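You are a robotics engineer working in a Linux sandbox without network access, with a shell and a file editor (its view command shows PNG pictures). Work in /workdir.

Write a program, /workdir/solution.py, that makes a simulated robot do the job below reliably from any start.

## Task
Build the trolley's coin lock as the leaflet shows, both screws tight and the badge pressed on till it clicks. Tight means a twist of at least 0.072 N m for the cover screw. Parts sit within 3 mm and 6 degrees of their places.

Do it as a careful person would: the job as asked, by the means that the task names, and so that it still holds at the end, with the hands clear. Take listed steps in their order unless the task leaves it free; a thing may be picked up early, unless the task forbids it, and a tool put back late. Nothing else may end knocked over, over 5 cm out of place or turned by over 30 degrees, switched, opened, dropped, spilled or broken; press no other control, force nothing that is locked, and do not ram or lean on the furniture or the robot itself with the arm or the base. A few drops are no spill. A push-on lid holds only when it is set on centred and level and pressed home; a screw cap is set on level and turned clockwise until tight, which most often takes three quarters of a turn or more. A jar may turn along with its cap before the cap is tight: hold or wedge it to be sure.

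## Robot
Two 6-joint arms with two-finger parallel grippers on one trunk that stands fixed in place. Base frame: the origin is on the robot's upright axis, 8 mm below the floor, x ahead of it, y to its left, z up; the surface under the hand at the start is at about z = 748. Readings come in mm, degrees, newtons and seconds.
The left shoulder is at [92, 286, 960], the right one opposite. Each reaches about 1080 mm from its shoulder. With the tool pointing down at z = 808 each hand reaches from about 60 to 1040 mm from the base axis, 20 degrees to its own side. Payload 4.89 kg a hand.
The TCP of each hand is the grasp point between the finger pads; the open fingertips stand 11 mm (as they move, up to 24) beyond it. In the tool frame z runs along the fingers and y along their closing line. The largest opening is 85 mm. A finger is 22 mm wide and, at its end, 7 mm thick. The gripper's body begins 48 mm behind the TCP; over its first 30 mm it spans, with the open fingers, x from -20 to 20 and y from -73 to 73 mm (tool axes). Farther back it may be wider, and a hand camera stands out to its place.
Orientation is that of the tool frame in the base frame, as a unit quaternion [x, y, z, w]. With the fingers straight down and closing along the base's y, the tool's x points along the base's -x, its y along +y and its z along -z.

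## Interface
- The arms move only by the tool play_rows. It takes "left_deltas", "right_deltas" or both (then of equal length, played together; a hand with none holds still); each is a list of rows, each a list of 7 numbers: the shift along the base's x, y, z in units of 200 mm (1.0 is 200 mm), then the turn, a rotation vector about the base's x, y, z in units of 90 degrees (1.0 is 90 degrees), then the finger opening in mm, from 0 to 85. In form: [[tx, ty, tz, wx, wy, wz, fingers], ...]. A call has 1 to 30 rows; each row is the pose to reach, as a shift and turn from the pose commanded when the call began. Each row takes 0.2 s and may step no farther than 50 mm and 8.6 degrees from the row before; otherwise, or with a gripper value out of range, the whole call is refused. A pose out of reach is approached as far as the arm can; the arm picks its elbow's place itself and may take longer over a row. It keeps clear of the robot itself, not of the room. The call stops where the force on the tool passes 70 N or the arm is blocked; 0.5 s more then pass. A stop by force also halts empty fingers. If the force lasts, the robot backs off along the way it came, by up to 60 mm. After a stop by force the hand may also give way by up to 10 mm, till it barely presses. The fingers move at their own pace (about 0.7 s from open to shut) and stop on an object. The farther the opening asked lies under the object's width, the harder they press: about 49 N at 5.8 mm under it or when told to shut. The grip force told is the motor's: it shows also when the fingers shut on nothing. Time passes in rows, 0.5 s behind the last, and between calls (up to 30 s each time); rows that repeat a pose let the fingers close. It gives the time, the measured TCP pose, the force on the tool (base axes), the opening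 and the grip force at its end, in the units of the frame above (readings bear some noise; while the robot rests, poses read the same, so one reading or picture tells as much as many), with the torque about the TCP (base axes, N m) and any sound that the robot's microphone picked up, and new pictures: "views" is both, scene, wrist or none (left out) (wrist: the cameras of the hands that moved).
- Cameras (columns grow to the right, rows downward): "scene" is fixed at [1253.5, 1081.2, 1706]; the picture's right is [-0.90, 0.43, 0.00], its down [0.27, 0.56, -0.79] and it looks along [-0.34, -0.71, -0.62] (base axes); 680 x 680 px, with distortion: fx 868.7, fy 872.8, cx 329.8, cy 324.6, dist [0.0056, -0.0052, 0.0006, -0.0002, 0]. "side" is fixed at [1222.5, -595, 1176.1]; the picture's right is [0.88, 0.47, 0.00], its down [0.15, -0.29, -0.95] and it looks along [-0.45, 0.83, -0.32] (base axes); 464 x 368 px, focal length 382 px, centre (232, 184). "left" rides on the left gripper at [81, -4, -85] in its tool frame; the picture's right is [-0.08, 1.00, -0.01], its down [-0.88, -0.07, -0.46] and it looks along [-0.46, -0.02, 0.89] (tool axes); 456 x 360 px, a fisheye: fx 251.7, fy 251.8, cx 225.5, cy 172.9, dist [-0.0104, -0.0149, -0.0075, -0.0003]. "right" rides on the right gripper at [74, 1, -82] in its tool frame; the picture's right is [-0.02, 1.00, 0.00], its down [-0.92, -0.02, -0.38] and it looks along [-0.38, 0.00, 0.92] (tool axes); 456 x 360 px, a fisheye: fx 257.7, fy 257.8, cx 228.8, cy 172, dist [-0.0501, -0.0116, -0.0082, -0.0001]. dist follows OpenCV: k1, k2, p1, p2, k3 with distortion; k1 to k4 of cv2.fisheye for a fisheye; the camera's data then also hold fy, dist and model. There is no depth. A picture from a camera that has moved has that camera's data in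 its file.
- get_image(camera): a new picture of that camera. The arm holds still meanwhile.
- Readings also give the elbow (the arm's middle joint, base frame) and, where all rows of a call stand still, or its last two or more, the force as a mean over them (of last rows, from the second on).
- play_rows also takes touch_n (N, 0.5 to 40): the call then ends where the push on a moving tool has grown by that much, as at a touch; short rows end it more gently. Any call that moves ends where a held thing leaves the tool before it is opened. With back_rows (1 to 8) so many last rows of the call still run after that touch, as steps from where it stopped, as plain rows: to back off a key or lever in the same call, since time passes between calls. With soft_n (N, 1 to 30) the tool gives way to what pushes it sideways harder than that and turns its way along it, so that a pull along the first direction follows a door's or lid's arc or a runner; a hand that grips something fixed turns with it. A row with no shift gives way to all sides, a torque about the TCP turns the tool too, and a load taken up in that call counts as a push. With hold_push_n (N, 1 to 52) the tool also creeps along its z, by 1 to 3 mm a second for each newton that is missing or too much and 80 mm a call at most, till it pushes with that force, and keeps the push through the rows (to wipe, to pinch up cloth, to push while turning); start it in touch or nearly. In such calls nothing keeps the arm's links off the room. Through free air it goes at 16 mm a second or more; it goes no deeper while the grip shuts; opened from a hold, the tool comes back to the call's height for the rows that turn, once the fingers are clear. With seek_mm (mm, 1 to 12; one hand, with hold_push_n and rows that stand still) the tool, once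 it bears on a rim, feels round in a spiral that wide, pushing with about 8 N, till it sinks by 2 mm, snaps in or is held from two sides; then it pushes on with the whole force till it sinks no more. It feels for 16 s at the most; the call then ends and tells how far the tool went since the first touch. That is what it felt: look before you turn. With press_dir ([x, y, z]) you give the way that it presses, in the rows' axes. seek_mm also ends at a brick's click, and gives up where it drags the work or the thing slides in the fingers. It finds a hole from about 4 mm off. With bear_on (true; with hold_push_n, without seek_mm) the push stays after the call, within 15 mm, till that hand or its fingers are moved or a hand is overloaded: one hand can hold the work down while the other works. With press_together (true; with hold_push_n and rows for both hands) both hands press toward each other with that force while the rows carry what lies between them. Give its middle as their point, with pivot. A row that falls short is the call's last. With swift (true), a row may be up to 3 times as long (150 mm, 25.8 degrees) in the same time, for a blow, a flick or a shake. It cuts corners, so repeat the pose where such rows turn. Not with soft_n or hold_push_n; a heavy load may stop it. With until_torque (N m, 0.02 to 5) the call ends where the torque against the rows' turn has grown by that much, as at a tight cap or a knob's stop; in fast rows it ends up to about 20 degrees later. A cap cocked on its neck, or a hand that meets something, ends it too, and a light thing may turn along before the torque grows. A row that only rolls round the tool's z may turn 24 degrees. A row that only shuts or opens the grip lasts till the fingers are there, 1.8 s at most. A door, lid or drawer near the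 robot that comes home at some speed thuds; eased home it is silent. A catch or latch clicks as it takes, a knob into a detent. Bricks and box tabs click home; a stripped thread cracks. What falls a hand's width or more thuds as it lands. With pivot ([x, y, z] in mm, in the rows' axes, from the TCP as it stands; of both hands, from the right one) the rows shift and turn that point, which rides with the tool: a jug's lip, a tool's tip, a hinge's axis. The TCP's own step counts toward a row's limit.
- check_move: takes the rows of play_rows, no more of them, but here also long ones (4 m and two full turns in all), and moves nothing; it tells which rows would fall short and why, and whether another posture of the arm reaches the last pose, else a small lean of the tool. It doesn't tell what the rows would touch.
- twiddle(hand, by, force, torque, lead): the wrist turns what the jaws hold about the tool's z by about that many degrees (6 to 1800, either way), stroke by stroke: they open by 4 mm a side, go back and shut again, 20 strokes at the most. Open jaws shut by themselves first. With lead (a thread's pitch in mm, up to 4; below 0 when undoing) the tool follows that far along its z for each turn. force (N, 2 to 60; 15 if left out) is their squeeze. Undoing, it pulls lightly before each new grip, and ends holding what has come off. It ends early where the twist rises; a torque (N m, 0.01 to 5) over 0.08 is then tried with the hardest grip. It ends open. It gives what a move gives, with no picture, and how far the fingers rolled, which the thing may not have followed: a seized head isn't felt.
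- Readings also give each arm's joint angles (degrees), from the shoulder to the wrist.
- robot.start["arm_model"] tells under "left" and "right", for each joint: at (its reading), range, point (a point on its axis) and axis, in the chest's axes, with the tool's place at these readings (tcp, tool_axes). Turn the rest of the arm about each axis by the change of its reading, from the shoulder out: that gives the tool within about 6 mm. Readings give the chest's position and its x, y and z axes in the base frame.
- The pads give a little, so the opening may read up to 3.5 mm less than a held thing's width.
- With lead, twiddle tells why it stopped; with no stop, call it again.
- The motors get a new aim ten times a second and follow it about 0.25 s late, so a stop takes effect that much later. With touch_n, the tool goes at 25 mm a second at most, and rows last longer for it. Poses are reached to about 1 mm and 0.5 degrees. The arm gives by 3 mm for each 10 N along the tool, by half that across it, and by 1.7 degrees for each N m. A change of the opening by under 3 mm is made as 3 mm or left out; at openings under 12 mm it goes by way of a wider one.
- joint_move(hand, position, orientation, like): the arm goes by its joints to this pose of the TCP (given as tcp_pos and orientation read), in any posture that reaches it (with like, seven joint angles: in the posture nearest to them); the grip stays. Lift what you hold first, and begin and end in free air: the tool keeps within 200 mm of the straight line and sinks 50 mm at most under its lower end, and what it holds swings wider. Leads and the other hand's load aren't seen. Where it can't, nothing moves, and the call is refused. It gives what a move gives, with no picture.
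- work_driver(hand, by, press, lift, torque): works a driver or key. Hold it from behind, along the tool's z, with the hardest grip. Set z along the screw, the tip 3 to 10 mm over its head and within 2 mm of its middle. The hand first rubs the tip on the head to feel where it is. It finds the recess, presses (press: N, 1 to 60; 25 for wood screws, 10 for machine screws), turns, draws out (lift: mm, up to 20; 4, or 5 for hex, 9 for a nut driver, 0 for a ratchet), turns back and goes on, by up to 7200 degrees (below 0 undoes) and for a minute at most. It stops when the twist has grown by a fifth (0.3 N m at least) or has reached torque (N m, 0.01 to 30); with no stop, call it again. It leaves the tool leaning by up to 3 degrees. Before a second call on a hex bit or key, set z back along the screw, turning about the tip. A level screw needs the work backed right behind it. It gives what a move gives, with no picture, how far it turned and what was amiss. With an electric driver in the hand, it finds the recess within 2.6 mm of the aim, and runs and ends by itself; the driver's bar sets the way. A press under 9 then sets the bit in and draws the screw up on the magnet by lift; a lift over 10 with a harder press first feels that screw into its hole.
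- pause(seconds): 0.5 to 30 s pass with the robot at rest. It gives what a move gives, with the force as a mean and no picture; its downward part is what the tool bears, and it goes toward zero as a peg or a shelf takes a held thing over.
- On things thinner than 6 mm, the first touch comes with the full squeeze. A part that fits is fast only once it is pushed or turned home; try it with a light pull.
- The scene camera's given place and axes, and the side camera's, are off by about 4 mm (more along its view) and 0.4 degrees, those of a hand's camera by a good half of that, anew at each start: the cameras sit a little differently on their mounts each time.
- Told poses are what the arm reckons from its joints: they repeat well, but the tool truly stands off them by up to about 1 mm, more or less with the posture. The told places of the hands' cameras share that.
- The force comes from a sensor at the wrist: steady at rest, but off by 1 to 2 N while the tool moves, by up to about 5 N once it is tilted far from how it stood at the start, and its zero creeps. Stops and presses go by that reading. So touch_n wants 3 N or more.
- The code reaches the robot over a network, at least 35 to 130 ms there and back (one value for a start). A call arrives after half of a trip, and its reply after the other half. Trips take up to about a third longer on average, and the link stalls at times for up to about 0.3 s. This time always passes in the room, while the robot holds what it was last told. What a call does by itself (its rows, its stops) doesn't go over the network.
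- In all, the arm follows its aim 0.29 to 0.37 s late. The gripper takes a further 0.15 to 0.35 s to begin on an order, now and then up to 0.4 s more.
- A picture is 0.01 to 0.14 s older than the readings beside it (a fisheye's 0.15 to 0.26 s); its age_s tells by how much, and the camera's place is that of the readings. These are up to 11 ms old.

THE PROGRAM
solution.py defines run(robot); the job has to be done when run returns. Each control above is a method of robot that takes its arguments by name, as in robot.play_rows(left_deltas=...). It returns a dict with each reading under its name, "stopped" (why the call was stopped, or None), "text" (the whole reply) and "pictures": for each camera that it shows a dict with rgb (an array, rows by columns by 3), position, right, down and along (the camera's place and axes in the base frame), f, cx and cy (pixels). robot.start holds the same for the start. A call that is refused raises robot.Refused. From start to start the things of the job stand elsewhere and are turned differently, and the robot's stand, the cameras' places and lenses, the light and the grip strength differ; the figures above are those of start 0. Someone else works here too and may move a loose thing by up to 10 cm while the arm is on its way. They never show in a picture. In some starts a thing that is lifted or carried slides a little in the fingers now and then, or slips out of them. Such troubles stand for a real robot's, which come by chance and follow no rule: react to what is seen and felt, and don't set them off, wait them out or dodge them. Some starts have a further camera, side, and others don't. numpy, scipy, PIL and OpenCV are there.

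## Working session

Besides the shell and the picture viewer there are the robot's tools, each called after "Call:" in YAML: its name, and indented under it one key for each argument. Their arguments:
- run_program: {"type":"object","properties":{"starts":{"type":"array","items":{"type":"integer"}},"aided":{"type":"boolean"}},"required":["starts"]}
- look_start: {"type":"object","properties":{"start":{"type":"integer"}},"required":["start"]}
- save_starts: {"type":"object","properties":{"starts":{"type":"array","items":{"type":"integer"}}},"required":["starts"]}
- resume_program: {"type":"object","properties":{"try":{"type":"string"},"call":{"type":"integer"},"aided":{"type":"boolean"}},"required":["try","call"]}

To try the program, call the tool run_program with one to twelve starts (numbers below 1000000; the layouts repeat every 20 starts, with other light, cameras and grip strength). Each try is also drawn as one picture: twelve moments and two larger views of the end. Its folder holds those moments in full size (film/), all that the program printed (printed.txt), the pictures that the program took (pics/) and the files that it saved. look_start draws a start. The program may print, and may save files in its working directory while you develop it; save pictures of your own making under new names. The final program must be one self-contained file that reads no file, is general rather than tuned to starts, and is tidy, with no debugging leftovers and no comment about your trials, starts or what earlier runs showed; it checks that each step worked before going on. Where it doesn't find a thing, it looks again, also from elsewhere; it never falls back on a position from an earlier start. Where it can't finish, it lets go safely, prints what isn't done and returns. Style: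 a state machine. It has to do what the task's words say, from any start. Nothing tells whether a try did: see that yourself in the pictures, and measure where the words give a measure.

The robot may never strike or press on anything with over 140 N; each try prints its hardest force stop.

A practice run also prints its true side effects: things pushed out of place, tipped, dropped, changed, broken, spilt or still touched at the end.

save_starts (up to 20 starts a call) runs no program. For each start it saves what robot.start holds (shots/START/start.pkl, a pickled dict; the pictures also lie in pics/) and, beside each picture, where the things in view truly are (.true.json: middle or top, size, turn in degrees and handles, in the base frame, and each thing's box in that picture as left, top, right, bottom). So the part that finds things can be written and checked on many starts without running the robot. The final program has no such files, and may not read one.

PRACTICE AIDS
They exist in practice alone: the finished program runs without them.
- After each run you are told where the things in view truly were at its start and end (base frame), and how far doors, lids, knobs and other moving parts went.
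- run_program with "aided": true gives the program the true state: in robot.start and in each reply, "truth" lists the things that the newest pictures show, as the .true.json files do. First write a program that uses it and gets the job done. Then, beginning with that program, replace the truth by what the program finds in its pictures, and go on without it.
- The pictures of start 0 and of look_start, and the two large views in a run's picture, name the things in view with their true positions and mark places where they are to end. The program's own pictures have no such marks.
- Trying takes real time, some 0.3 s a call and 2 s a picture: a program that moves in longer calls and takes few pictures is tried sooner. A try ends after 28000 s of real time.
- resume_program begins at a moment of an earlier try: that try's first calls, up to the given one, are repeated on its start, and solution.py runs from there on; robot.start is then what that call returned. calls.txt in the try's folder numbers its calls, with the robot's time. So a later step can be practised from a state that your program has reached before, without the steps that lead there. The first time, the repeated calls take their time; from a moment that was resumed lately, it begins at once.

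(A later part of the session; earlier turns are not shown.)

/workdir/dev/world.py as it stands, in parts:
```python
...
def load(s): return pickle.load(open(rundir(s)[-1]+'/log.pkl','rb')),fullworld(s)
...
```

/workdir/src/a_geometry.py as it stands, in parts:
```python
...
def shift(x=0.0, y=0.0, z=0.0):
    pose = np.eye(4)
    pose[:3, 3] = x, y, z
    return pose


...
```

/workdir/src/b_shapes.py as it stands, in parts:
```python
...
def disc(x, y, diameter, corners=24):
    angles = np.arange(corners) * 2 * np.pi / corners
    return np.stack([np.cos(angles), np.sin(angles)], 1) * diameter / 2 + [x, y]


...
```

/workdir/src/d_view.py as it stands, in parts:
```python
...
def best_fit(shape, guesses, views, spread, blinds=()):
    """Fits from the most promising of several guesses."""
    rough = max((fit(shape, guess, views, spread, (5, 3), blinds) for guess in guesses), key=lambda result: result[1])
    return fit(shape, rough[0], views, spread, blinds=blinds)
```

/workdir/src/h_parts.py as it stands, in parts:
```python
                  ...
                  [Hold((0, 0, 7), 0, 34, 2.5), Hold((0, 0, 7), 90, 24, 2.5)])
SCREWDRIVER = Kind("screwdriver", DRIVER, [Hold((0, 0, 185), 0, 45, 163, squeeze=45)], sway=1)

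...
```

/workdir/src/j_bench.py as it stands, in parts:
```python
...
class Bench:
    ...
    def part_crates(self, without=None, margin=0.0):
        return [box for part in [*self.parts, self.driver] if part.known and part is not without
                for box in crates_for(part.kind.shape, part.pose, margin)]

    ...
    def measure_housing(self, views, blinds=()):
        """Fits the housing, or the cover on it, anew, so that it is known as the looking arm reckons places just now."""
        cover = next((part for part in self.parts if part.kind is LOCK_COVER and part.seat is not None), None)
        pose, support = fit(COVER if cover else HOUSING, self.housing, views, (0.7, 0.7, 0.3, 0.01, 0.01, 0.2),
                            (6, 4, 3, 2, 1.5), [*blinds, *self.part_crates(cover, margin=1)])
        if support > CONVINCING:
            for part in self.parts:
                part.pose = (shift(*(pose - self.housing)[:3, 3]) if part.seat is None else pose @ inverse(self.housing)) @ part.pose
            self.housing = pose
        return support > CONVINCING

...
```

```bash
cd /workdir && cat src/m_job.py dev/tracer.py dev/res.sh dev/show.py dev/lib.py dev/world.py; ls runs
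```

```text
# ---------------------------------------------------------------------------
# The job, as a state machine: each state does one thing and returns the next
# ---------------------------------------------------------------------------


class Job:
    def __init__(self, robot):
        self.robot, self.hands = robot, Hands(robot)
        self.steps = list(STEPS)
        self.slack = [seat for kind, seat in STEPS if kind is COVER_SCREW]
        self.part = self.way = None
        self.plans = self.shifts = self.troubles = 0

    @property
    def bench(self):
        return self.hands.bench

    def run(self):
        state = self.survey
        while state:
            try:
                state = state()
            except (Trouble, self.robot.Refused) as trouble:
                print(f"Trouble: {trouble}")
                self.troubles += 1
                if isinstance(trouble, Slipped):
                    self.part.pose, self.hands.load = self.hands.arm.tool @ self.hands.in_hand, None
                state = self.recover if self.troubles < 4 else None

    def survey(self):
        self.hands.survey()
        return self.next_step

    def next_step(self):
        self.plans = self.shifts = self.troubles = 0
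        if len(self.steps) == 1 and self.slack:
            return self.drive if self.hands.load else self.fetch_driver
        if self.hands.load:
            return self.stow_driver
        return self.plan if self.steps else self.press_badge

    def plan(self):
        """Picks the part for this step and a way to seat it, or else to shift it to a handier spot."""
        (kind, seat), bench, arms = self.steps[0], self.bench, self.hands.arms
        parts = [part for part in bench.loose(kind) if part.known]
        self.plans += 1
        if self.plans > 8:
            return self.finish
        if not parts:
            return self.seek_part
        direct = []
        for part in parts:
            ways = seatings(arms, kind, bench.housing @ seat, bench.obstacles(part))
            starts = [upright(part.pose, kind.holds[0].point) @ turn(z=angle) for angle in kind.turns]
            direct += [(way, part) for way in pickings(ways, starts, bench.obstacles(part))[:1]]
        self.way, self.part = min(direct, key=lambda entry: entry[0].cost, default=(None, parts[-1]))
        self.seating = True
        if self.way is None or self.way.cost > 25 + 10 * self.shifts:
            shifting = find_shifting(arms, kind, upright(self.part.pose), ways, bench.obstacles(self.part),
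                                     functools.partial(bench.is_free, self.part))
            if shifting:
                self.way, self.seating = shifting, False
        if self.way is None:
            raise Trouble(f"the {kind.name} can't be reached")
        return self.approach

    def seek_part(self):
        part = self.bench.loose(self.steps[0][0])[0]
        spot = np.r_[part.middle[:2], self.bench.table]
        self.hands.arm.opening = WIDEST
        self.bench.search([self.hands.look_at(spot, 260)], spot, 180)
        if not part.known:
            raise Trouble("lost")
        return self.plan

    def approach(self):
        """Looks at the part from above and from the hover, where it is then taken."""
        hands, part, way = self.hands, self.part, self.way
        planned = part.pose
        hands.use(way.arm)
        hands.arm.opening = way.opening
        first = hands.look_at(part.middle, like=way.start @ way.grasp)
        self.bench.review(first)
        if not part.known or not alike(planned, part.pose, part.kind):
            return self.plan
        hands.go(shift(z=HOVER) @ followed(way, part, planned).start @ way.grasp)
        second = hands.arm.look()
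        if not self.bench.confirm(part, [second]) or not self.bench.confirm(part, [first, second]):
            return self.plan
        hands.take(part, followed(way, part, planned))
        return self.seat if self.seating else self.set_down

    def set_down(self):
        hands, goal = self.hands, self.way.goal
        hands.measure_load(hands.arm.look())
        hands.go(shift(z=HOVER) @ goal @ inverse(hands.in_hand))
        hands.lower(goal, 4)
        hands.release()
        self.shifts += 1
        self.bench.review(hands.look_at(self.part.middle))
        return self.plan

    def seat(self):
        hands, bench, (kind, seat) = self.hands, self.bench, self.steps[0]
        angle = min(kind.turns, key=lambda a: abs(wrap(yaw_of(self.way.goal) - yaw_of(bench.housing @ seat) - a)))
        hands.go(shift(z=HOVER) @ self.way.goal @ inverse(hands.in_hand))
        view = hands.arm.look()
        hands.measure_load(view)
        bench.measure_housing([view], crates_for(kind.shape, view.tool @ hands.in_hand, 1))
        goal = bench.housing @ seat @ turn(z=angle)
        if hands.lower(goal, kind.entry) > 1.0:
            hands.arm.rest(3, hold_push_n=10, seek_mm=3)
            if (hands.arm.tool @ hands.in_hand)[2, 3] - goal[2, 3] > 1.5:
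                raise Trouble(f"the {kind.name} didn't go in")
        hands.release()
        return self.inspect

    def inspect(self):
        bench, part, (kind, seat) = self.bench, self.part, self.steps[0]
        view = self.hands.look_at(part.middle, 160)
        bench.measure_housing([view])
        guesses = [part.pose, bench.housing @ seat]
        part.pose = best_of([best_fit(kind.shape, guesses, [view], (2, 2, 1, 1, 1, 4), bench.things(part))], kind.name)
        part.seat = self.steps.pop(0)[1]
        return self.next_step

    def fetch_driver(self):
        hands, bench = self.hands, self.bench
        self.part = driver = bench.driver
        bench.measure_housing([hands.look_at(bench.housing[:3, 3])])
        heads = [carry(bench.housing @ seat, [0, 0, 33]) for seat in self.slack]
        planned = driver.pose
        self.way = way = driver_pickings(hands.arms, upright(planned, SCREWDRIVER.holds[0].point), heads, bench.obstacles(driver))[0]
        hands.use(way.arm)
        hands.arm.opening = way.opening
        first = hands.look_at(carry(driver.pose, way.hold.point), 230, like=way.start @ way.grasp)
        hands.go(shift(z=DRIVER_LIFT) @ way.start @ way.grasp)
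        if not bench.confirm(driver, [first, hands.arm.look()]):
            raise Trouble("the screwdriver isn't there")
        bench.socket = driver.pose
        hands.take(driver, followed(way, driver, planned), DRIVER_LIFT)
        hands.measure_load(hands.arm.look())
        return self.next_step

    def drive(self):
        hands, bench, arm = self.hands, self.bench, self.hands.arm
        head = carry(bench.housing @ self.slack[0], [0, 0, 33])
        goal = driver_over(arm, self.way.grasp, head, bench.obstacles())[1]
        hands.go(shift(z=DRIVER_HOVER) @ goal @ inverse(hands.in_hand))
        view = arm.look()
        hands.measure_load(view)
        arm.move(shift(z=5) @ goal @ inverse(hands.in_hand), step=6)
        hands.measure_load(arm.look())
        arm.call("work_driver", hand=arm.hand, by=7200, press=10, lift=4, torque=0.3)
        arm.aim = arm.tool
        hands.measure_load(arm.look())
        arm.move(shift(z=DRIVER_HOVER) @ goal @ inverse(hands.in_hand), step=12)
        arm.look()
        self.slack.pop(0)
        return self.next_step

    def stow_driver(self):
        hands, goal = self.hands, upright(self.bench.socket, (0, 0, 64))
        hands.go(shift(z=DRIVER_LIFT) @ goal @ inverse(hands.in_hand))
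        hands.measure_load(hands.arm.look())
        if hands.lower(goal, 64) > 3:
            hands.arm.rest(3, hold_push_n=10, seek_mm=4)
        hands.release()
        hands.rise()
        return self.next_step

    def press_badge(self):
        hands, arm = self.hands, self.hands.arm
        arm.grip(0)
        tool = level(*carry(self.part.pose, [0, 0, 11 + fingertip(0)]), yaw_of(self.bench.housing)) @ DOWN
        hands.go(shift(z=HOVER) @ tool)
        arm.move(shift(z=5) @ tool, step=12)
        arm.feel(shift(z=-5) @ tool)
        for force in (10, 20, 35, 52):
            arm.rest(8, hold_push_n=force)
            print(force, arm.tool[2, 3] - fingertip(0) - self.bench.housing[2, 3], arm.reading("force"))
        hands.rise()
        arm.opening = 60
        hands.look_at(self.part.middle, 160)
        return self.finish

    def recover(self):
        hands = self.hands
        if not hands.load:
            hands.arm.grip(self.way.opening)
        if hands.arm.tool[2, 3] < self.bench.table + 130:
            hands.rise()
        return (self.seat if self.seating else self.set_down) if hands.load else self.plan

    def finish(self):
        self.hands.park()


def alike(before, now, kind):
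    return norm(carry(before, kind.shape.middle) - carry(now, kind.shape.middle)) < 4 and (
        kind.turns is ANY_WAY or abs(wrap(yaw_of(now) - yaw_of(before))) < 6)


def followed(way, part, planned):
    """The way, moved along with its part from the pose that it was planned for."""
    before, now = carry(planned, way.hold.point), carry(part.pose, way.hold.point)
    angle = 0 if part.kind.turns is ANY_WAY else wrap(yaw_of(part.pose) - yaw_of(planned))
    return replace(way, start=level(*now, angle) @ shift(*-before) @ way.start)


def run(robot):
    Job(robot).run()
"""runs the production job with logging: trace.txt (detail), log.pkl (pictures), fits.pkl"""
import lib,pickle,os,time,traceback,builtins
from lib import *
np.set_printoptions(suppress=True,precision=1,linewidth=200)
F=None; LOG=[]; FITS=[]; N=[0]; LAST={}; T0=time.time()
def tr(*a): print(*a,file=F,flush=True)
def f1(v): return '('+','.join(f'{x:.1f}'.replace('-0.0','0').replace('0.0','0') if abs(x)<.05 else f'{x:.1f}' for x in v)+')'
def d6(e): return f1(e[:3,3])+(f1(rotation_of(e)) if norm(rotation_of(e))>1 else '')
SKIP=r'(time_s|left_|right_|chest|taken|hardest press|stops so far|(left|right) joints allow|stopped in row.*as much as was asked|mean force|.*sank and bears again)'
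JOB=None; WAT={}
def watch():
    h=JOB and JOB.hands
    if not h or not h.load or 'truth' not in LAST: WAT.clear(); return
    T=shift(*LAST[h.arm.hand+'_tcp_pos']); T[:3,:3]=Rotation.from_quat(LAST[h.arm.hand+'_orientation']).as_matrix(); k=h.load.kind
    c=[t for t in LAST['truth'] if t['name'] in(k.name,'electric cross '+k.name)]
    if not c: return
    t=min(c,key=lambda t:norm(t['centre']-T[:3,3])); p=carry(inverse(T),t['centre']); ti=t.get('tilt',0)
    if 'p' not in WAT: WAT.update(p=p,t=ti)
    elif norm(p-WAT['p'])>2.2 or abs(ti-WAT['t'])>2: tr('  SLID',N[0],f1(p-WAT['p']),'tilt',WAT['t'],ti); WAT.update(p=p,t=ti)
class Rec:
    def __init__(s,r): s.r=r; s.start=r.start; s.Refused=r.Refused; LAST.update(r.start)
    def __getattr__(s,n):
        if n.startswith('__'): raise AttributeError(n)
        f=getattr(s.r,n)
        def g(**k):
            N[0]+=1; r=f(**k); LAST.update(r)
            for l in r['text'].split('\n'):
                if not re.match(SKIP,l): tr('    >',l.split('; the commanded')[0][:330])
            watch()
            if n=='get_image':
                p=r['pictures'][k['camera']]; LOG.append(dict(tag=LAST.get('tag'),call=N[0],cam=k['camera'],pic=p,read={a:b for a,b in LAST.items() if a not in('pictures','arm_model','text')}))
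            return r
        return g
def wrapm(cls,name,fn):
    old=getattr(cls,name); setattr(cls,name,functools.wraps(old)(lambda s,*a,**k:fn(old,s,*a,**k)))
_fit=lib.fit; SUP=[]
def fit2(shape,guess,views,spread,reaches=(4,3,2,1.5),blinds=()):
    r=_fit(shape,guess,views,spread,reaches,blinds)
    if len(reaches)>2: SUP.append(r)
    return r
lib.fit=fit2
def name(sh): return next((k for k,v in vars(lib).items() if v is sh),None)
def rec(sh,T,views,what): FITS.extend(dict(view=v.idx,cam=v.pose,shape=name(sh),pose=T,what=what) for v in views)
def tru(kind,T,frame):
    m=carry(T,kind.shape.middle); c=[t for t in LAST.get('truth',[]) if t['name']==kind.name or t['name']=='electric cross '+kind.name]
    if not c: return ''
    t=min(c,key=lambda t:norm(t['centre']-m)); return 'true'+f1((t['centre']-m)@frame[:3,:3])+f"y{wrap(t['yaw']-90-yaw_of(T),180):.0f}t{t.get('tilt')}"
def look(old,s): v=old(s); v.idx=len(LOG)-1; return v
wrapm(Arm,'look',look)
def mh(old,s,views,*a):
    H=s.housing; r=old(s,views,*a); (SUP[-1][1]<.55 or norm((H-s.housing)[:3,3])>.7) and tr(f'  #{views[-1].idx} housing {SUP[-1][1]:.2f}',d6(inverse(H)@s.housing)); rec(HOUSING,s.housing,views,'housing'); return r
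wrapm(Bench,'measure_housing',mh)
def cf(old,s,part,views,*a):
    P=part.pose; r=old(s,part,views,*a)
    if part is JOB.part or not r: (not r or SUP[-1][1]<.55) and tr(f'  #{views[-1].idx} confirm {part.kind.name} {SUP[-1][1]:.2f}','' if r else 'GONE',d6(inverse(P)@SUP[-1][0])); rec(part.kind.shape,SUP[-1][0],views[-1:],'confirm')
    return r
wrapm(Bench,'confirm',cf)
def se(old,s,views,*a):
    u=[p for p in s.loose() if not p.known]; r=old(s,views,*a); tr('  search',*[f'{p.kind.name.split()[-1]}'+(f'{p.middle[:2].round().astype(int)}{yaw_of(p.pose):.0f}/{tilt_of(p.pose):.0f}' if p.known else ' MISSING') for p in u])
    for p in u:
        if p.known: rec(p.kind.shape,p.pose,views[-1:],'search')
    return r
wrapm(Bench,'search',se)
def ml(old,s,view):
    P=s.in_hand; k=len(SUP); sh=s.load.kind.shape
    try: return old(s,view)
    finally:
        tr(f'  #{view.idx} load w{view.width:.1f}',*[f'{su:.2f}'+f1(T[:3,3]-P[:3,3])+f1(rotation_of(T@inverse(P))) for T,su in SUP[k:] if su>SUP[k][1]+.1 or T is SUP[k][0]],tru(s.load.kind,view.tool@P,view.tool)); rec(sh,view.tool@s.in_hand,[view],'load')
wrapm(Hands,'measure_load',ml)
def tk(old,s,part,way,*a):
    tr(f'  take {way.arm.hand} cost {way.cost:.0f} stance',way.arm.linkage.stance(way.start@way.grasp).round().astype(int),way.hold.point)
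    try: return old(s,part,way,*a)
    finally: tr(f'  w {s.arm.width:.1f}/{way.hold.width} F {s.arm.reading("finger_force")}',f1((inverse(s.in_hand@way.grasp))[:3,3]) if s.load else '')
wrapm(Hands,'take',tk)
def lo(old,s,goal,*a,**k):
    r=old(s,goal,*a,**k); LAST['goal']=goal; LAST['n']=N[0]; tr('  lower',d6(inverse(goal)@s.arm.tool@s.in_hand),'F',f1(s.arm.reading('force'))); return r
wrapm(Hands,'lower',lo)
def rl(old,s,*a,**k):
    if 'goal' in LAST and N[0]>LAST['n']: tr('  release',d6(inverse(LAST['goal'])@s.arm.tool@s.in_hand),'F',f1(s.arm.reading('force')))
    return old(s,*a,**k)
wrapm(Hands,'release',rl)
class P(pickle.Pickler):
    def persistent_id(s,o):
        if isinstance(o,Rec): return 'robot'
        if isinstance(o,(Kind,Shape)): return name(o)
        if isinstance(o,dict) and 'time_s' in o: return 'readings'
def state(old,s,*a):
    n=old.__name__; k=s.steps[0][0].name if s.steps else ''; LAST['tag']=f'{n} {k}'
    if n not in('next_step','approach','seat','inspect'): tr(f'{n} {k} call {N[0]} t {LAST["time_s"]:.0f}')
    if n in('next_step','recover','drive'):
        with open(f'state{N[0]}.pkl','wb') as f: P(f).dump((s,n))
    part=s.part; seat=s.steps[0][1] if s.steps else None
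    try: return old(s,*a)
    except Exception as e: tr('  TROUBLE',e); raise
    finally:
        if n=='inspect': tr(f'  #{len(LOG)-1} seated {SUP[-1][1]:.2f}',d6(inverse(s.bench.housing@seat)@part.pose),tru(part.kind,s.bench.housing@seat,s.bench.housing)); FITS.append(dict(FITS[-1],shape=name(part.kind.shape),pose=part.pose,what='inspect'))
import inspect as _i
for n,f in list(vars(Job).items()):
    if _i.isfunction(f) and n not in('__init__','run') and not n.startswith('_'): wrapm(Job,n,state)
def main(robot,resume=None,body=None):
    global F,JOB
    F=open('trace.txt','w'); R=Rec(robot)
    try:
        if resume:
            rd=dict(robot.start)
            class U(pickle.Unpickler):
                def persistent_load(s,k): return R if k=='robot' else rd if k=='readings' else getattr(lib,k)
            JOB,n=U(open(resume,'rb')).load(); JOB.survey=getattr(JOB,n); N[0]=int(re.findall(r'state(\d+)',resume)[0])
        else: JOB=Job(R)
        body(JOB) if body else JOB.run()
    finally:
        pickle.dump(LOG,open('log.pkl','wb')); pickle.dump(FITS,open('fits.pkl','wb')); tr(f'END calls {N[0]} pics {len(LOG)} t {LAST["time_s"]:.0f} real {time.time()-T0:.0f}')
cat > /workdir/solution.py <<X
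import sys; sys.path.insert(0,'/workdir/dev')
import tracer
def run(robot): tracer.main(robot${1:+,'/workdir/runs/$1/state$2.pkl'})
X
"show.py run idx[:half] ... -> tmp/a.png ; idx alone = overlay of fits, idxf = full picture"
import sys; sys.path.insert(0,'/workdir/dev')
from world import *
import lib
d=sorted(glob.glob(f'/workdir/runs/*{sys.argv[1]}'))[-1]; L=pickle.load(open(d+'/log.pkl','rb')); FI=pickle.load(open(d+'/fits.pkl','rb')); ims=[]; px=330
for a in sys.argv[2:]:
    m=re.match(r'(\d+)([fhn]?):?(\d*)',a); i=int(m[1]); v=viewof(L[i]); fs=[f for f in FI if f['view']==i]
    v.rgb=(255*(v.rgb/255.)**.7).astype(np.uint8)
    if m[2]=='f' or not fs: im=cv2.resize(v.rgb,(px,px*v.rgb.shape[0]//v.rgb.shape[1]),interpolation=cv2.INTER_AREA)
    else:
        f=[f for f in fs if (f['what']=='housing')==(m[2]=='h')] or fs; f=f[-1]; v.pose=f['cam']; sh=getattr(lib,f['shape'])
        im=overlay(v,[] if m[2]=='n' else [(sh,f['pose'])],carry(f['pose'],sh.middle),float(m[3] or sh.radius*1.3+6),px=px)
    im=np.ascontiguousarray(im); cv2.putText(im,a,(3,14),0,.5,(255,255,0),1); ims.append(im)
save('/workdir/tmp/a.png',grid(ims,min(4,len(ims))))
import copy, functools, itertools, math, time, re, glob, numpy as np, cv2
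from scipy.spatial.transform import Rotation
from scipy import ndimage, fft
from scipy.spatial import cKDTree
from scipy.sparse.csgraph import dijkstra
from dataclasses import dataclass, field, replace
for _f in sorted(glob.glob('/workdir/src/[a-y]_*.py')):
    exec(compile(open(_f).read(),_f,'exec'))
from ba import *
def things(s):
    th=truth(s); z=min(t['foot_top_z'][0] for t in th if t['name']=='pawl'); o=(s+20)%40; t2=truth(o); z2=min(t['foot_top_z'][0] for t in t2 if t['name']=='pawl')
    out=[]
    for t in th+[{**t,'centre':[*t['centre'][:2],t['centre'][2]+z-z2]} for t in t2]:
        if not any(t['name']==u['name'] and np.hypot(*(np.array(t['centre'])-u['centre'])[:2])<25 for u in out): out.append(t)
    return out,z
SH={'chain anchor':ANCHOR,'locking slide':SLIDE,'pawl':PAWL,'guide plate':PLATE,'coin drawer':DRAWER,'lock cover':COVER,'coin badge':BADGE,'pawl buffer':BUFFER,'cover screw':SCREW}
def world(s):
    th,z=things(s); W=dict(z=z,parts=[],cartons=[])
    sc=sorted([t for t in th if t['name'] in('cover screw','pawl buffer')],key=lambda t:t['centre'][1]); d=np.array(sc[-1]['centre'])-sc[0]['centre']; yaw=np.degrees(np.arctan2(d[1],d[0]))-90
    W['strip']=level(*sc[0]['centre'][:2],z,yaw); W['housing']=W['strip']@shift(-110,-110,60)
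    for t in th:
        n=t['name']; c=t['centre']
        if n in SH:
            sh=SH[n]; W['parts'].append((n,sh,level(*c[:2],z+(3 if sh in(SCREW,BUFFER) else 0),t['yaw']-90)@shift(-sh.middle[0],-sh.middle[1])))
        if n=='electric cross screwdriver': W['driver']=level(*c[:2],z,yaw)
        if n=='leaflet':
            w=max(t['size'][:2]); W['leaflet']=(level(*c[:2],z,wrap(t['yaw']-90,180))@shift(0.22*w),w); W['lt']=t
        if n=='stock carton': W['cartons'].append((level(*c[:2],z,t['yaw']),t['size']))
    return W
def crates_of(W):
    z=W['z']; C={'table':[crate(shift(z=z),(250,-1200,-100),(1500,1200,0))]}
    L,w=W['leaflet']; C['leaflet']=[crate(L@turn(y=-30),(-8,-w/2,0),(2,w/2,.73*w)),crate(L,(-.45*w,-w/2,0),(4,w/2,4))]
    D=W['driver']; C['block']=[crate(D,(-35,-53,0),(35,137,70)),crate(D,(-17,68,0),(17,102,196))]; C['driver']=[crate(D,(-22,-22,70),(22,22,226))]
    H=W['housing']; C['rig']=[crate(H,(-62.4,-33.4,-60),(62.4,33.4,0)),crate(H,(-20,-114,-60),(20,114,-11)),crate(H,(-42,-114,-60),(42,114,-54))]
    C['strip']=[crate(W['strip'],(-15,-20,0),(15,63,17)),crate(W['strip'],(-15,63,0),(15,155,8))]
    C['cartons']=[crate(T,(-a/2,-b/2,0),(a/2,b/2,h)) for T,(a,b,h) in W['cartons']]
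    for i,(n,sh,T) in enumerate(W['parts']): C[i]=[crate(T,sh.low,sh.high)]
    return C
def flat(C,without=()): return [c for k,v in C.items() if k not in without for c in v]
def links(s):
    st=start(s); return {h:Linkage(st['arm_model'][h],np.array(st['chest position'])) for h in('left','right')}
def rundir(s): return sorted(glob.glob(f'/workdir/runs/01[2-4]_start{40+s%20}'))
def fullworld(s):
    global things
    d=rundir(s)
    if not d: return world(s%20)
    th=[t for L in pickle.load(open(d[-1]+'/world.pkl','rb'))['truth'].values() for t in L]; z=min(t['foot_top_z'][0] for t in th if t['name']=='pawl')
    old=things; things=lambda s:(th,z); W=world(0); things=old; return W
class FakeArm:
    def __init__(s,h,k): s.hand,s.linkage=h,k; s.mount=shift(80,0,-85)
    def balls(s,o): return gripper_balls(o,s.mount[:3,3])
def prism_crates(sh,T,above=-1e9): return [crate(T,[*o.min(0),lo],[*o.max(0),hi]) for o,lo,hi,add in sh.prisms if add and hi>above]
def dataset():
    for d in sorted(glob.glob('/workdir/runs/01[2-4]_start*/world.pkl'),key=lambda d:d.split('start')[1]):
        s=int(d.split('start')[1].split('/')[0]); yield s
def load(s): return pickle.load(open(rundir(s)[-1]+'/log.pkl','rb')),fullworld(s)
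def toolof(l,h=None):
    r=l['read']; h=h or l['cam']; T=shift(*r[h+'_tcp_pos']); T[:3,:3]=Rotation.from_quat(r[h+'_orientation']).as_matrix(); return T
def viewof(l,corr=np.eye(4),blind=True):
    if l['cam'] not in('left','right'): return View(l['pic'])
    T=toolof(l); w=min(85,max(0,l['read'][l['cam']+'_grip_width'])); v=View(l['pic'],corr,[crate(T,*e) for e in gripper_crates(w)] if blind else []); v.tool=T; v.width=w; v.key=l['cam']; return v
def calviews(s):
    "all views of a dataset start, calibrated"
    import os
    L,W=load(s); f=f'/workdir/tmp/corr{s}.pkl'
    if not os.path.exists(f):
        C={}
        for h,k in(('left',3),('right',10)):
            c,su=camera_shift([viewof(l) for l in L[k:k+3]]); C[h]=(c@camera_turn(HOUSING,shift(1,1,-3)@W['housing'],[viewof(l,c) for l in L[k:k+7]]),su)
        pickle.dump(C,open(f,'wb'))
    C=pickle.load(open(f,'rb')); V=[]
    for l in L:
        v=viewof(l,C[l['cam']][0] if l['cam'] in C else np.eye(4)); v.tag=l['tag']; v.key=l['cam']; v.truth=l['read'].get('truth'); V.append(v)
    return V,W,C
002_start18
004_start25
005_start25
006_start33
007_start25
008_start25
009_start25
010_start25
011_start41
012_start41
013_start40
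013_start42
013_start43
013_start44
013_start45
013_start46
013_start47
013_start48
013_start49
013_start50
014_start51
014_start52
014_start53
014_start54
014_start55
014_start56
014_start57
014_start58
014_start59
015_start42
016_start42
016_start45
017_start42
018_start42
019_start45
020_start45
021_start45
```

```bash
cd /workdir && ls runs/021_start45 runs/019_start45 runs/021_start45/film | head -80; cat runs/021_start45/trace.txt | head -50; cat runs/019_start45/trace.txt | head -120
```

```text
runs/019_start45:
calls.txt
film
film.png
fits.pkl
log.pkl
pics
printed.txt
solution.py
state100.pkl
state118.pkl
state135.pkl
state154.pkl
state172.pkl
state191.pkl
state208.pkl
state225.pkl
state242.pkl
state38.pkl
state61.pkl
state81.pkl
trace.txt

runs/021_start45:
calls.txt
film
film.png
fits.pkl
log.pkl
pics
printed.txt
solution.py
state242.pkl
state249.pkl
state268.pkl
trace.txt

runs/021_start45/film:
00_500s.png
01_500s.png
02_527s.png
03_527s.png
04_527s.png
05_527s.png
06_556s.png
07_556s.png
08_556s.png
09_556s.png
10_582s.png
11_582s.png
fetch_driver coin badge call 242 t 500
  take left cost 0 stance [667 461 934 189   0   0] (0, 0, 185)
  w 68.8/45 F 0.1 
  TROUBLE row 1 steps farther than a row can; nothing moved
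recover coin badge call 249 t 511
plan coin badge call 250 t 513
  take left cost 0 stance [770 -88 772  96   0   0] (0, 0, 8.5)
  w 34.0/34 F 92.6 (2.7,0,-0.8)
  #6 load w34.0 0.90(-0.2,-0.1,0)(0,0,-0.2) true(-1.2,-0.2,-0.8)y-0t0
  lower (-0.3,-2.5,3.0) F (-0.3,-0.2,1.4)
    > the left tool went since the first touch: [0.9, 2.8, -1.9]
  release (0.9,0,1.3) F (-1.6,-0.6,1.2)
  #7 seated 0.95 (0.2,0.1,1.6) true(1.6,0.2,2.3)y-0t0
press_badge  call 268 t 556
    > heard: snap
finish  call 279 t 577
END calls 280 pics 9 t 582 real 94
survey chain anchor call 2 t 0
  search cover[717 354]12/0 drawer[871 -27]-38/0 badge[770 -88]96/0 plate[ 912 -223]-11/0 anchor[826 471]113/0 slide[ 661 -148]-22/0 pawl[795 -17]-34/0 pawl[849  59]-161/0
  #16 housing 0.79 (0.1,-0.2,0.7)
plan chain anchor call 38 t 88
  #18 confirm chain anchor 0.01 GONE (-23.1,-2.3,0)(0,0,-177.2)
plan chain anchor call 42 t 96
seek_part chain anchor call 42 t 96
  search anchor[908 496]121/0
plan chain anchor call 44 t 98
  take left cost 0 stance [902 506 775 121   0   0] (0, 0, 11.5)
  w 16.0/16 F 63.0 (-0.2,0,-0.2)
  #23 load w16.0 0.49(0.2,0,0)(0,0,0.1) true(-1.2,0.1,-1.3)y-0t0
  lower (0.1,0,-0.3) F (0.4,0.1,2.4)
  #24 seated 0.68 (0.2,0.8,-0.4)(0.2,0.5,1.4) true(1.2,0.2,0.3)y-0t0
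plan locking slide call 61 t 128
  take right cost 1 stance [ 668 -150  775  157    0    0] (-7, 0, 11.5)
  w 10.0/10 F 59.4 (-0.3,0,-0.3)
  #28 load w10.0 0.57(-0.1,0,0)(0,0,0) true(-0.6,0.2,-1.3)y-1t0
  lower (0,-0.1,-0.3) F (-0.2,0.2,2.8)
  #29 seated 0.91 (0,-0.4,-2.1) true(1.1,-0.4,0.9)y-1t0
plan pawl buffer call 81 t 171
  take left cost 0 stance [832 368 781   9   0   0] (0, 0, 13.5)
  w 8.0/8 F 95.4 (-0.6,0,-0.6)
  #33 load w8.0 0.32(-0.2,0,0)(0,0,0) 0.53(-2.6,0.3,-0.3)(-0.1,-9.6,0) true(-2.4,0.8,-1.9)y-0t2
  #33 housing 0.67 (-0.2,-0.4,0.6)
  lower (0.6,0,4.2) F (-0.4,0.2,1.2)
    > the left tool went since the first touch: [-2.1, -0.6, -5.0]
  release (-1.0,-0.4,-0.9)(-0.3,-1.0,0) F (1.3,0.4,0.8)
  #34 seated 0.72 (-0.6,0.1,-0.9) true(0.5,0.3,1.0)y-0t0
plan pawl buffer call 100 t 219
  take left cost 1 stance [826 413 782  10   0   0] (0, 0, 13.5)
  w 8.0/8 F 95.4 (0.1,0,-0.5)
  #38 load w8.0 0.29(0,0,0)(0,0,0) 0.58(-2.5,0.1,4.0)(-0.1,-4.3,0) true(-0.2,0.1,-0.5)y-0t2
  lower (0.4,0,4.0) F (0.6,0.5,0.7)
    > the left tool went since the first touch: [-0.2, 0.0, -4.1]
  release (0.7,-0.2,-0.3) F (0.8,-0.6,2.2)
  #39 seated 0.77 (-0.1,-0.5,-1.0) true(0.7,0.2,0.8)y-0t0
plan pawl call 118 t 253
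  take left cost 9 stance [799 -11 774  57   8  -5] (-12, 7, 8)
  w 36.0/36 F 31.6 (0.2,0,0)
  #43 load w36.0 0.74(0.5,0,0)(0,0,0.2) true(-0.5,-0.4,-0.3)y-0t0
  lower (0.6,-0.4,0.5) F (0,-0.4,0.8)
  #44 seated 0.91 (0.1,0,-2.2) true(1.2,0.4,0.8)y-0t0
plan pawl call 135 t 283
  take left cost 9 stance [847  66 772 -71   0   0] (-12, -7, 8)
  w 36.0/36 F 27.4 (0.2,0,0.3)
  #48 load w36.0 0.78(0.1,0,0)(0,0,0) true(-0.1,-0.9,-0.7)y-0t0
  lower (-0.2,0.2,0.1) F (0.3,-0.3,0.8)
  #49 seated 0.90 (-0.3,0.7,-2.2) true(0.3,1.6,0.7)y-0t0
plan guide plate call 154 t 324
  take right cost 0 stance [ 908 -223  772  -11    0    0] (-15, 0, 7)
  w 2.4/2 F 89.1 (-0.3,0,0.3)
  #53 load w2.4 0.56(0.1,0,0)(0,0,0) true(-1.1,0.1,-0.7)y-0t0
  #53 housing 0.72 (0,0.9,0.1)
  lower (0.2,0.1,0.1) F (-0.2,0.1,3.8)
  #54 housing 0.77 (0,0.5,-0.6)
  #54 seated 0.90 (0.5,0.8,0.7)(-1.0,-0.2,-0.5) true(1.5,0.7,1.3)y-0t0
plan coin drawer call 172 t 363
  take left cost 9 stance [864 -23 775 -39  -6  -7] (5, 0, 11.5)
  w 28.0/28 F 93.0 (0.7,0,-0.3)
  #58 load w28.0 0.76(0,0,0)(0,0,0.2) true(-1.2,0.8,-1.2)y-1t0
  #58 housing 0.73 (-0.3,-0.9,0.2)
  lower (-0.9,0.5,4.7) F (-0.5,-0.2,0.7)
    > the left tool went since the first touch: [1.7, 0.4, -4.9]
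  release (1.5,-0.1,-0.2) F (-0.1,0.2,1.2)
  #59 seated 0.93 (1.3,-0.2,0.1)(0.1,-1.6,-0.4) true(2.3,0.4,0.6)y-0t0
plan lock cover call 191 t 403
  take left cost 25 stance [749 360 772  12  -3  15] (30, 0, 17)
  w 58.0/58 F 92.9 (-0.2,0,-0.1)
  #63 load w58.0 0.80(0.2,0,-0.1)(0,0,0.2) true(-0.4,0.3,-1.7)y-0t0
  #63 housing 0.00 (0,0,0)
  lower (0.5,0.2,-0.1) F (-0.1,0.6,1.1)
  #64 housing 0.00 (0,0,0)
  #64 seated 0.84 (0.4,0.3,0.2) true(1.5,0.3,1.4)y-0t0
plan cover screw call 208 t 434
  take left cost 0 stance [847 280 798   9   0   0] (0, 0, 31.5)
  w 9.2/8.7 F 51.7 (0.4,0,-0.3)
  #68 load w9.2 0.39(0,0,0)(0,0,0) 0.57(-3.1,0.2,3.5)(-0.2,-14.2,-0.1) true(-1.4,1.0,-1.0)y-0t2
  #68 housing 0.72 (-0.2,-1.4,0)
  lower (0,1.6,-0.7) F (-1.3,4.0,-1.6)
  #69 housing 0.84 (0,-1.3,-0.1)
  #69 seated 0.66 (1.3,3.0,-0.4) true(1.2,3.6,1.0)y-1t0
plan cover screw call 225 t 469
  take left cost 0 stance [840 324 798   9   0   0] (0, 0, 31.5)
  w 8.8/8.7 F 58.7 (0.3,0,-1.8)
  #73 load w8.8 0.31(0.2,0,0)(0,0,0) 0.64(-9.5,0.7,3.5)(-0.4,-13.1,-0.1) true(-1.1,2.0,-0.6)y1t5
  #73 housing 0.85 (0.2,2.3,0.2)
  SLID 238 (-0.2,-1.7,0.9) tilt 5 0
  lower (0.2,0.8,0.2) F (-1.2,3.4,-1.2)
  #74 seated 0.74 (0.8,0.5,-1.1) true(1.3,0.2,0.8)y1t0
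fetch_driver coin badge call 242 t 500
  TROUBLE tk() takes 4 positional arguments but 5 were given
END calls 246 pics 77 t 509 real 506
```

View /workdir/start0/pics/000_scene.png

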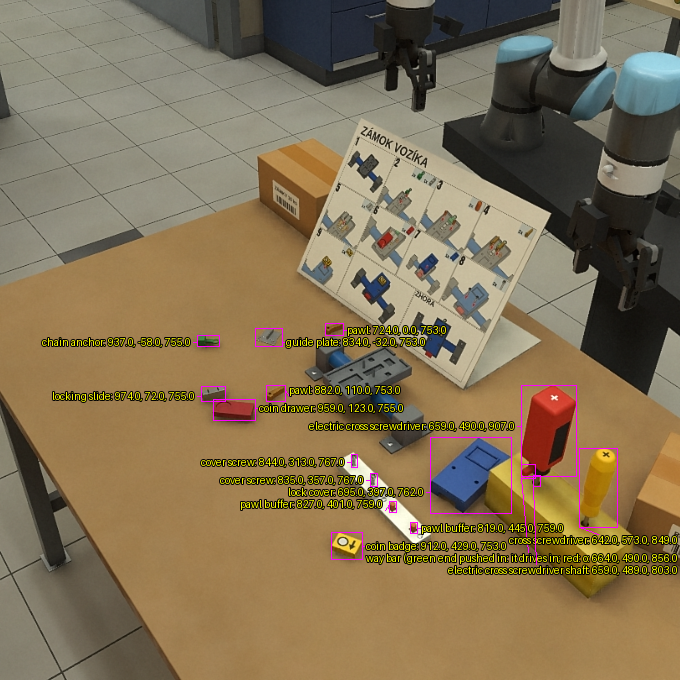

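```bash
cd /workdir && python - <<'E'
import re
def sub(f,a,b):
    s=open(f).read(); assert a in s,(f,a); open(f,'w').write(s.replace(a,b))
sub('src/h_parts.py','squeeze=45)], sway=1)','squeeze=45)], [], (0, 180), sway=1)')
sub('src/j_bench.py','''        pose, support = fit(COVER if cover else HOUSING, self.housing, views, (0.7, 0.7, 0.3, 0.01, 0.01, 0.2),
                            (6, 4, 3, 2, 1.5), [*blinds, *self.part_crates(cover, margin=1)])
''','''        guesses = [self.housing @ shift(x, y) for x, y in [(0, 0), *disc(0, 0, 5, 4)]]
        pose, support = best_fit(COVER if cover else HOUSING, guesses, views, (1, 1, 0.3, 0.01, 0.01, 0.2),
                                 [*blinds, *self.part_crates(cover, margin=1)])
''')
E
sh dev/res.sh 019_start45 242; cat solution.py
```

```text
import sys; sys.path.insert(0,'/workdir/dev')
import tracer
def run(robot): tracer.main(robot,'/workdir/runs/019_start45/state242.pkl')
```

Call:
resume_program:
  try: "019_start45"
  call: 242
  aided: true

```text
start 45: the program ran to its end; ended at 678 s after 66 calls; force stops 0; side effects: none; picture: runs/022_start45/film.png
truly, at the start (base frame, mm): coin drawer middle [871.0, -27.0, 752.0], turned 51.0 degrees; locking slide middle [662.0, -147.0, 752.0], turned -112.0 degrees; chain anchor middle [827.0, 471.0, 752.0], turned -156.0 degrees; pawl buffer middle [834.0, 369.0, 756.0], turned 99.0 degrees; pawl middle [796.0, -17.0, 750.0], turned 56.0 degrees; pawl buffer middle [827.0, 414.0, 756.0], turned 99.0 degrees; pawl middle [850.0, 59.0, 750.0], turned -71.0 degrees; guide plate middle [912.0, -224.0, 750.0], turned 79.0 degrees; lock cover middle [718.0, 354.0, 759.0], turned 102.0 degrees; cover screw middle [848.0, 281.0, 765.0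], turned 99.0 degrees; cover screw middle [841.0, 325.0, 765.0], turned 99.0 degrees; coin badge middle [771.0, -88.0, 750.0], turned -174.0 degrees; electric cross screwdriver middle [668.0, 461.0, 904.0], turned 99.0 degrees; way bar (green end pushed in: it drives in; red: o middle [672.0, 462.0, 853.0], slid to 5.0 (shut -5.0, open 5.0); cross screwdriver middle [652.0, 545.0, 846.0], turned 99.0 degrees; electric cross screwdriver shaft middle [667.0, 461.0, 800.0], turned to 0.0 degrees (shut 0.0, open 360.0)
truly, at the end (base frame, mm): coin drawer middle [801.0, 161.0, 807.0], turned 99.0 degrees; chain anchor middle [702.0, 145.0, 807.0], turned 99.0 degrees; lock cover middle [758.0, 154.0, 819.0], turned 99.0 degrees; cover screw middle [771.0, 177.0, 817.0], turned -8.0 degrees; cover screw middle [778.0, 137.0, 817.0], turned -5.0 degrees; coin badge middle [732.0, 150.0, 835.0], turned 100.0 degrees; electric cross screwdriver middle [667.0, 460.0, 904.0], turned 99.0 degrees; cross screwdriver middle [652.0, 545.0, 846.0], turned 99.0 degrees; way bar (green end pushed in: it drives in; red: o middle [672.0, 461.0, 854.0], slid to 5.0 (shut -5.0, open 5.0); stock carton middle [623.0, -366.0, 802.0], turned 146.0 degrees; electric cross screwdriver shaft middle [667.0, 461.0, 800.0], turned to -4778.9 degrees (shut 0.0, open 360.0); stock carton middle [442.0, 604.0, 783.0], turned 76.0 degrees
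truly, parts that move: way bar (green end pushed in: it drives in; red: o slides from -5 (shut) to 5 (open) mm: 5 at the start, 5 to 5 on the way, 5 at the end; electric cross screwdriver shaft turns from 0 (shut) to 360 (open) degrees: 0 at the start, -4778.9 to 0 on the way, -4778.9 at the end
10 36.24147087705228 [-1.1 -0.6 10.2]
20 35.94147087705221 [-4.7  0.6 18.9]
35 34.94147087705221 [-8.3  2.1 34.6]
52 34.8414708770523 [-12.5   3.4  52.6]
```

```bash
cd /workdir && cat runs/022_start45/trace.txt; grep -n "work_driver" -B1 -A1 runs/022_start45/calls.txt | cut -c1-300
```

```text
fetch_driver coin badge call 242 t 500
  take left cost 0 stance [667 461 934   9   0   0] (0, 0, 185)
  w 45.2/45 F 94.9 (0.6,0,-1.3)
  #4 load w45.2 0.42(0.7,0,0)(0.1,-0.1,0.2) 0.68(1.0,2.7,-1.3)(-0.8,-0.3,0) true(-0.3,0.7,-46.0)y0t1
drive coin badge call 254 t 522
  #5 load w45.2 0.45(0.6,0.1,0)(0,-0.1,0.1) 0.68(0.3,2.7,-1.0)(-0.8,-0.5,-0.1) true(0.4,1.6,-45.9)y0t1
  #6 load w45.2 0.39(0.6,0,0)(0.1,-0.1,0.2) 0.67(-0.2,3.0,-0.7)(-0.9,-0.7,0) true(0.5,1.7,-45.9)y0t1
    > heard: click
    > turned: 0.0
    > stopped: the twist has grown
  #7 load w44.8 0.41(0.5,0.1,0)(0,-0.1,0.1) 0.64(0,2.7,-0.9)(-0.8,-0.5,0.1) true(0,1.6,-45.6)y-0t0
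drive coin badge call 262 t 557
  #9 load w45.2 0.40(0.7,0,0)(0.1,-0.1,0.2) 0.69(0.1,3.0,-1.0)(-0.8,-0.6,-0.1) true(0.4,1.1,-45.6)y0t1
  #10 load w45.2 0.43(0.5,0,0)(0.1,-0.1,0.1) 0.70(-0.4,3.0,-0.9)(-0.9,-0.6,0) true(0.3,1.0,-46.0)y0t1
    > heard: click
    > turned: 0.0
    > stopped: the twist has grown
  #11 load w44.0 0.39(0.8,-0.2,0)(0.2,-0.1,0.2) 0.59(0.6,2.6,-0.9)(-0.7,-0.4,0.6) true(0.1,1.1,-44.9)y-0t0
stow_driver coin badge call 270 t 591
  #13 load w44.4 0.38(0.5,0,0)(0.1,0,0.2) 0.67(0.1,3.5,-1.0)(-1.1,-0.5,0.2) true(0,1.4,-45.1)y-0t1
  lower (0,0.5,64.7) F (-0.9,-0.3,0.4)
    > the left tool went since the first touch: [0.4, -1.9, -63.9]
  release (2.1,-3.8,0.9) F (-0.4,-0.8,0.6)
plan coin badge call 278 t 613
  take left cost 0 stance [770 -88 772  96   0   0] (0, 0, 8.5)
  w 34.0/34 F 93.0 (-0.1,0,-0.6)
  #17 load w34.0 0.84(-0.5,0,0)(0,0,0) true(-0.9,-0.2,-1.3)y0t0
  #17 housing 0.66 (0.7,0,0.6)
  lower (-0.6,-0.2,1.3) F (0,-0.7,0.9)
    > the left tool went since the first touch: [-0.9, 0.7, 0.3]
  SLID 292 (-1.5,1.3,1.0) tilt 0 1
  release (-1.2,0.4,1.3) F (0.5,-1.5,1.3)
  #18 housing 0.73 (-0.6,0.2,-0.6)
  #18 seated 0.95 (-0.2,0.4,1.4) true(1.0,0,2.4)y1t0
press_badge  call 296 t 651
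    > heard: snap
finish  call 307 t 673
END calls 308 pics 20 t 678 real 222
258-258 528.4 s get_image
259:259 555.0 s work_driver
260-260 555.1 s get_image
--
266-266 561.1 s get_image
267:267 588.9 s work_driver
268-268 588.9 s get_image
```

View /workdir/runs/022_start45/film.png

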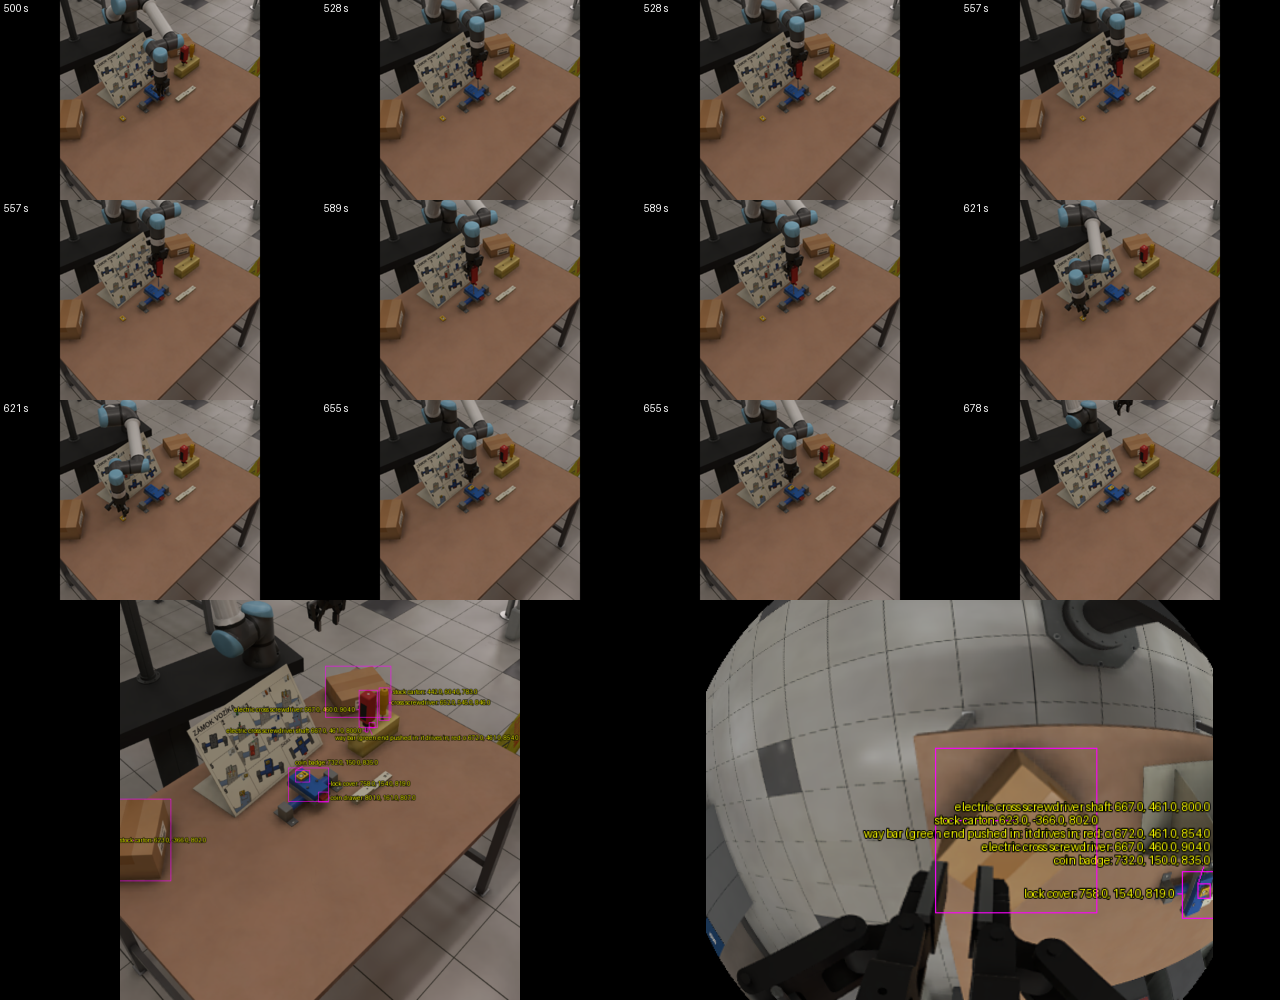

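```bash
cd /workdir
python - <<'E'
import pickle
L=pickle.load(open('runs/022_start45/log.pkl','rb'))
for i in (6,7,10,11):
    r=L[i]['read']; print(i,{k:r[k] for k in r if k.startswith('left') and 'joint' not in k and 'elbow' not in k}, [k for k in r if not k.startswith(('left','right'))])
E
python dev/show.py 022_start45 2f 3f 6f 7f 4:130 6:130 8f 19f
```

```text
6 {'left_tcp_pos': [769.8, 173.4, 1028.6], 'left_orientation': [0.001, 1.0, -0.002, 0.001], 'left_force': [-0.5, 0.0, -1.3], 'left_wrist_torque': [-0.02, -0.06, 0.01], 'left_grip_width': 45.2, 'left_finger_force': 94.2, 'left_mean force': [-0.44, -0.2, -1.07]} ['stopped', 'time_s', 'chest position', 'chest axes', 'taken', 'truth', 'tag']
7 {'left_tcp_pos': [770.1, 175.9, 1014.9], 'left_orientation': [-0.01, 1.0, -0.008, 0.005], 'left_force': [-0.4, -0.5, -2.4], 'left_wrist_torque': [0.03, -0.02, 0.06], 'left_grip_width': 44.8, 'left_finger_force': 88.5, 'left_mean force': [-0.44, -0.2, -1.07]} ['stopped', 'time_s', 'chest position', 'chest axes', 'taken', 'truth', 'tag', 'heard', 'turned']
10 {'left_tcp_pos': [775.6, 137.0, 1028.5], 'left_orientation': [0.002, 1.0, 0.0, 0.001], 'left_force': [-0.1, -0.6, -1.0], 'left_wrist_torque': [0.1, -0.01, -0.01], 'left_grip_width': 45.2, 'left_finger_force': 91.9, 'left_mean force': [-0.02, -0.52, -1.09]} ['stopped', 'time_s', 'chest position', 'chest axes', 'taken', 'truth', 'tag', 'heard', 'turned']
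11 {'left_tcp_pos': [777.3, 135.3, 1015.6], 'left_orientation': [-0.009, 1.0, -0.007, 0.003], 'left_force': [0.0, -0.5, -2.6], 'left_wrist_torque': [0.09, -0.01, 0.1], 'left_grip_width': 44.0, 'left_finger_force': 83.7, 'left_mean force': [-0.02, -0.52, -1.09]} ['stopped', 'time_s', 'chest position', 'chest axes', 'taken', 'truth', 'tag', 'heard', 'turned']
```

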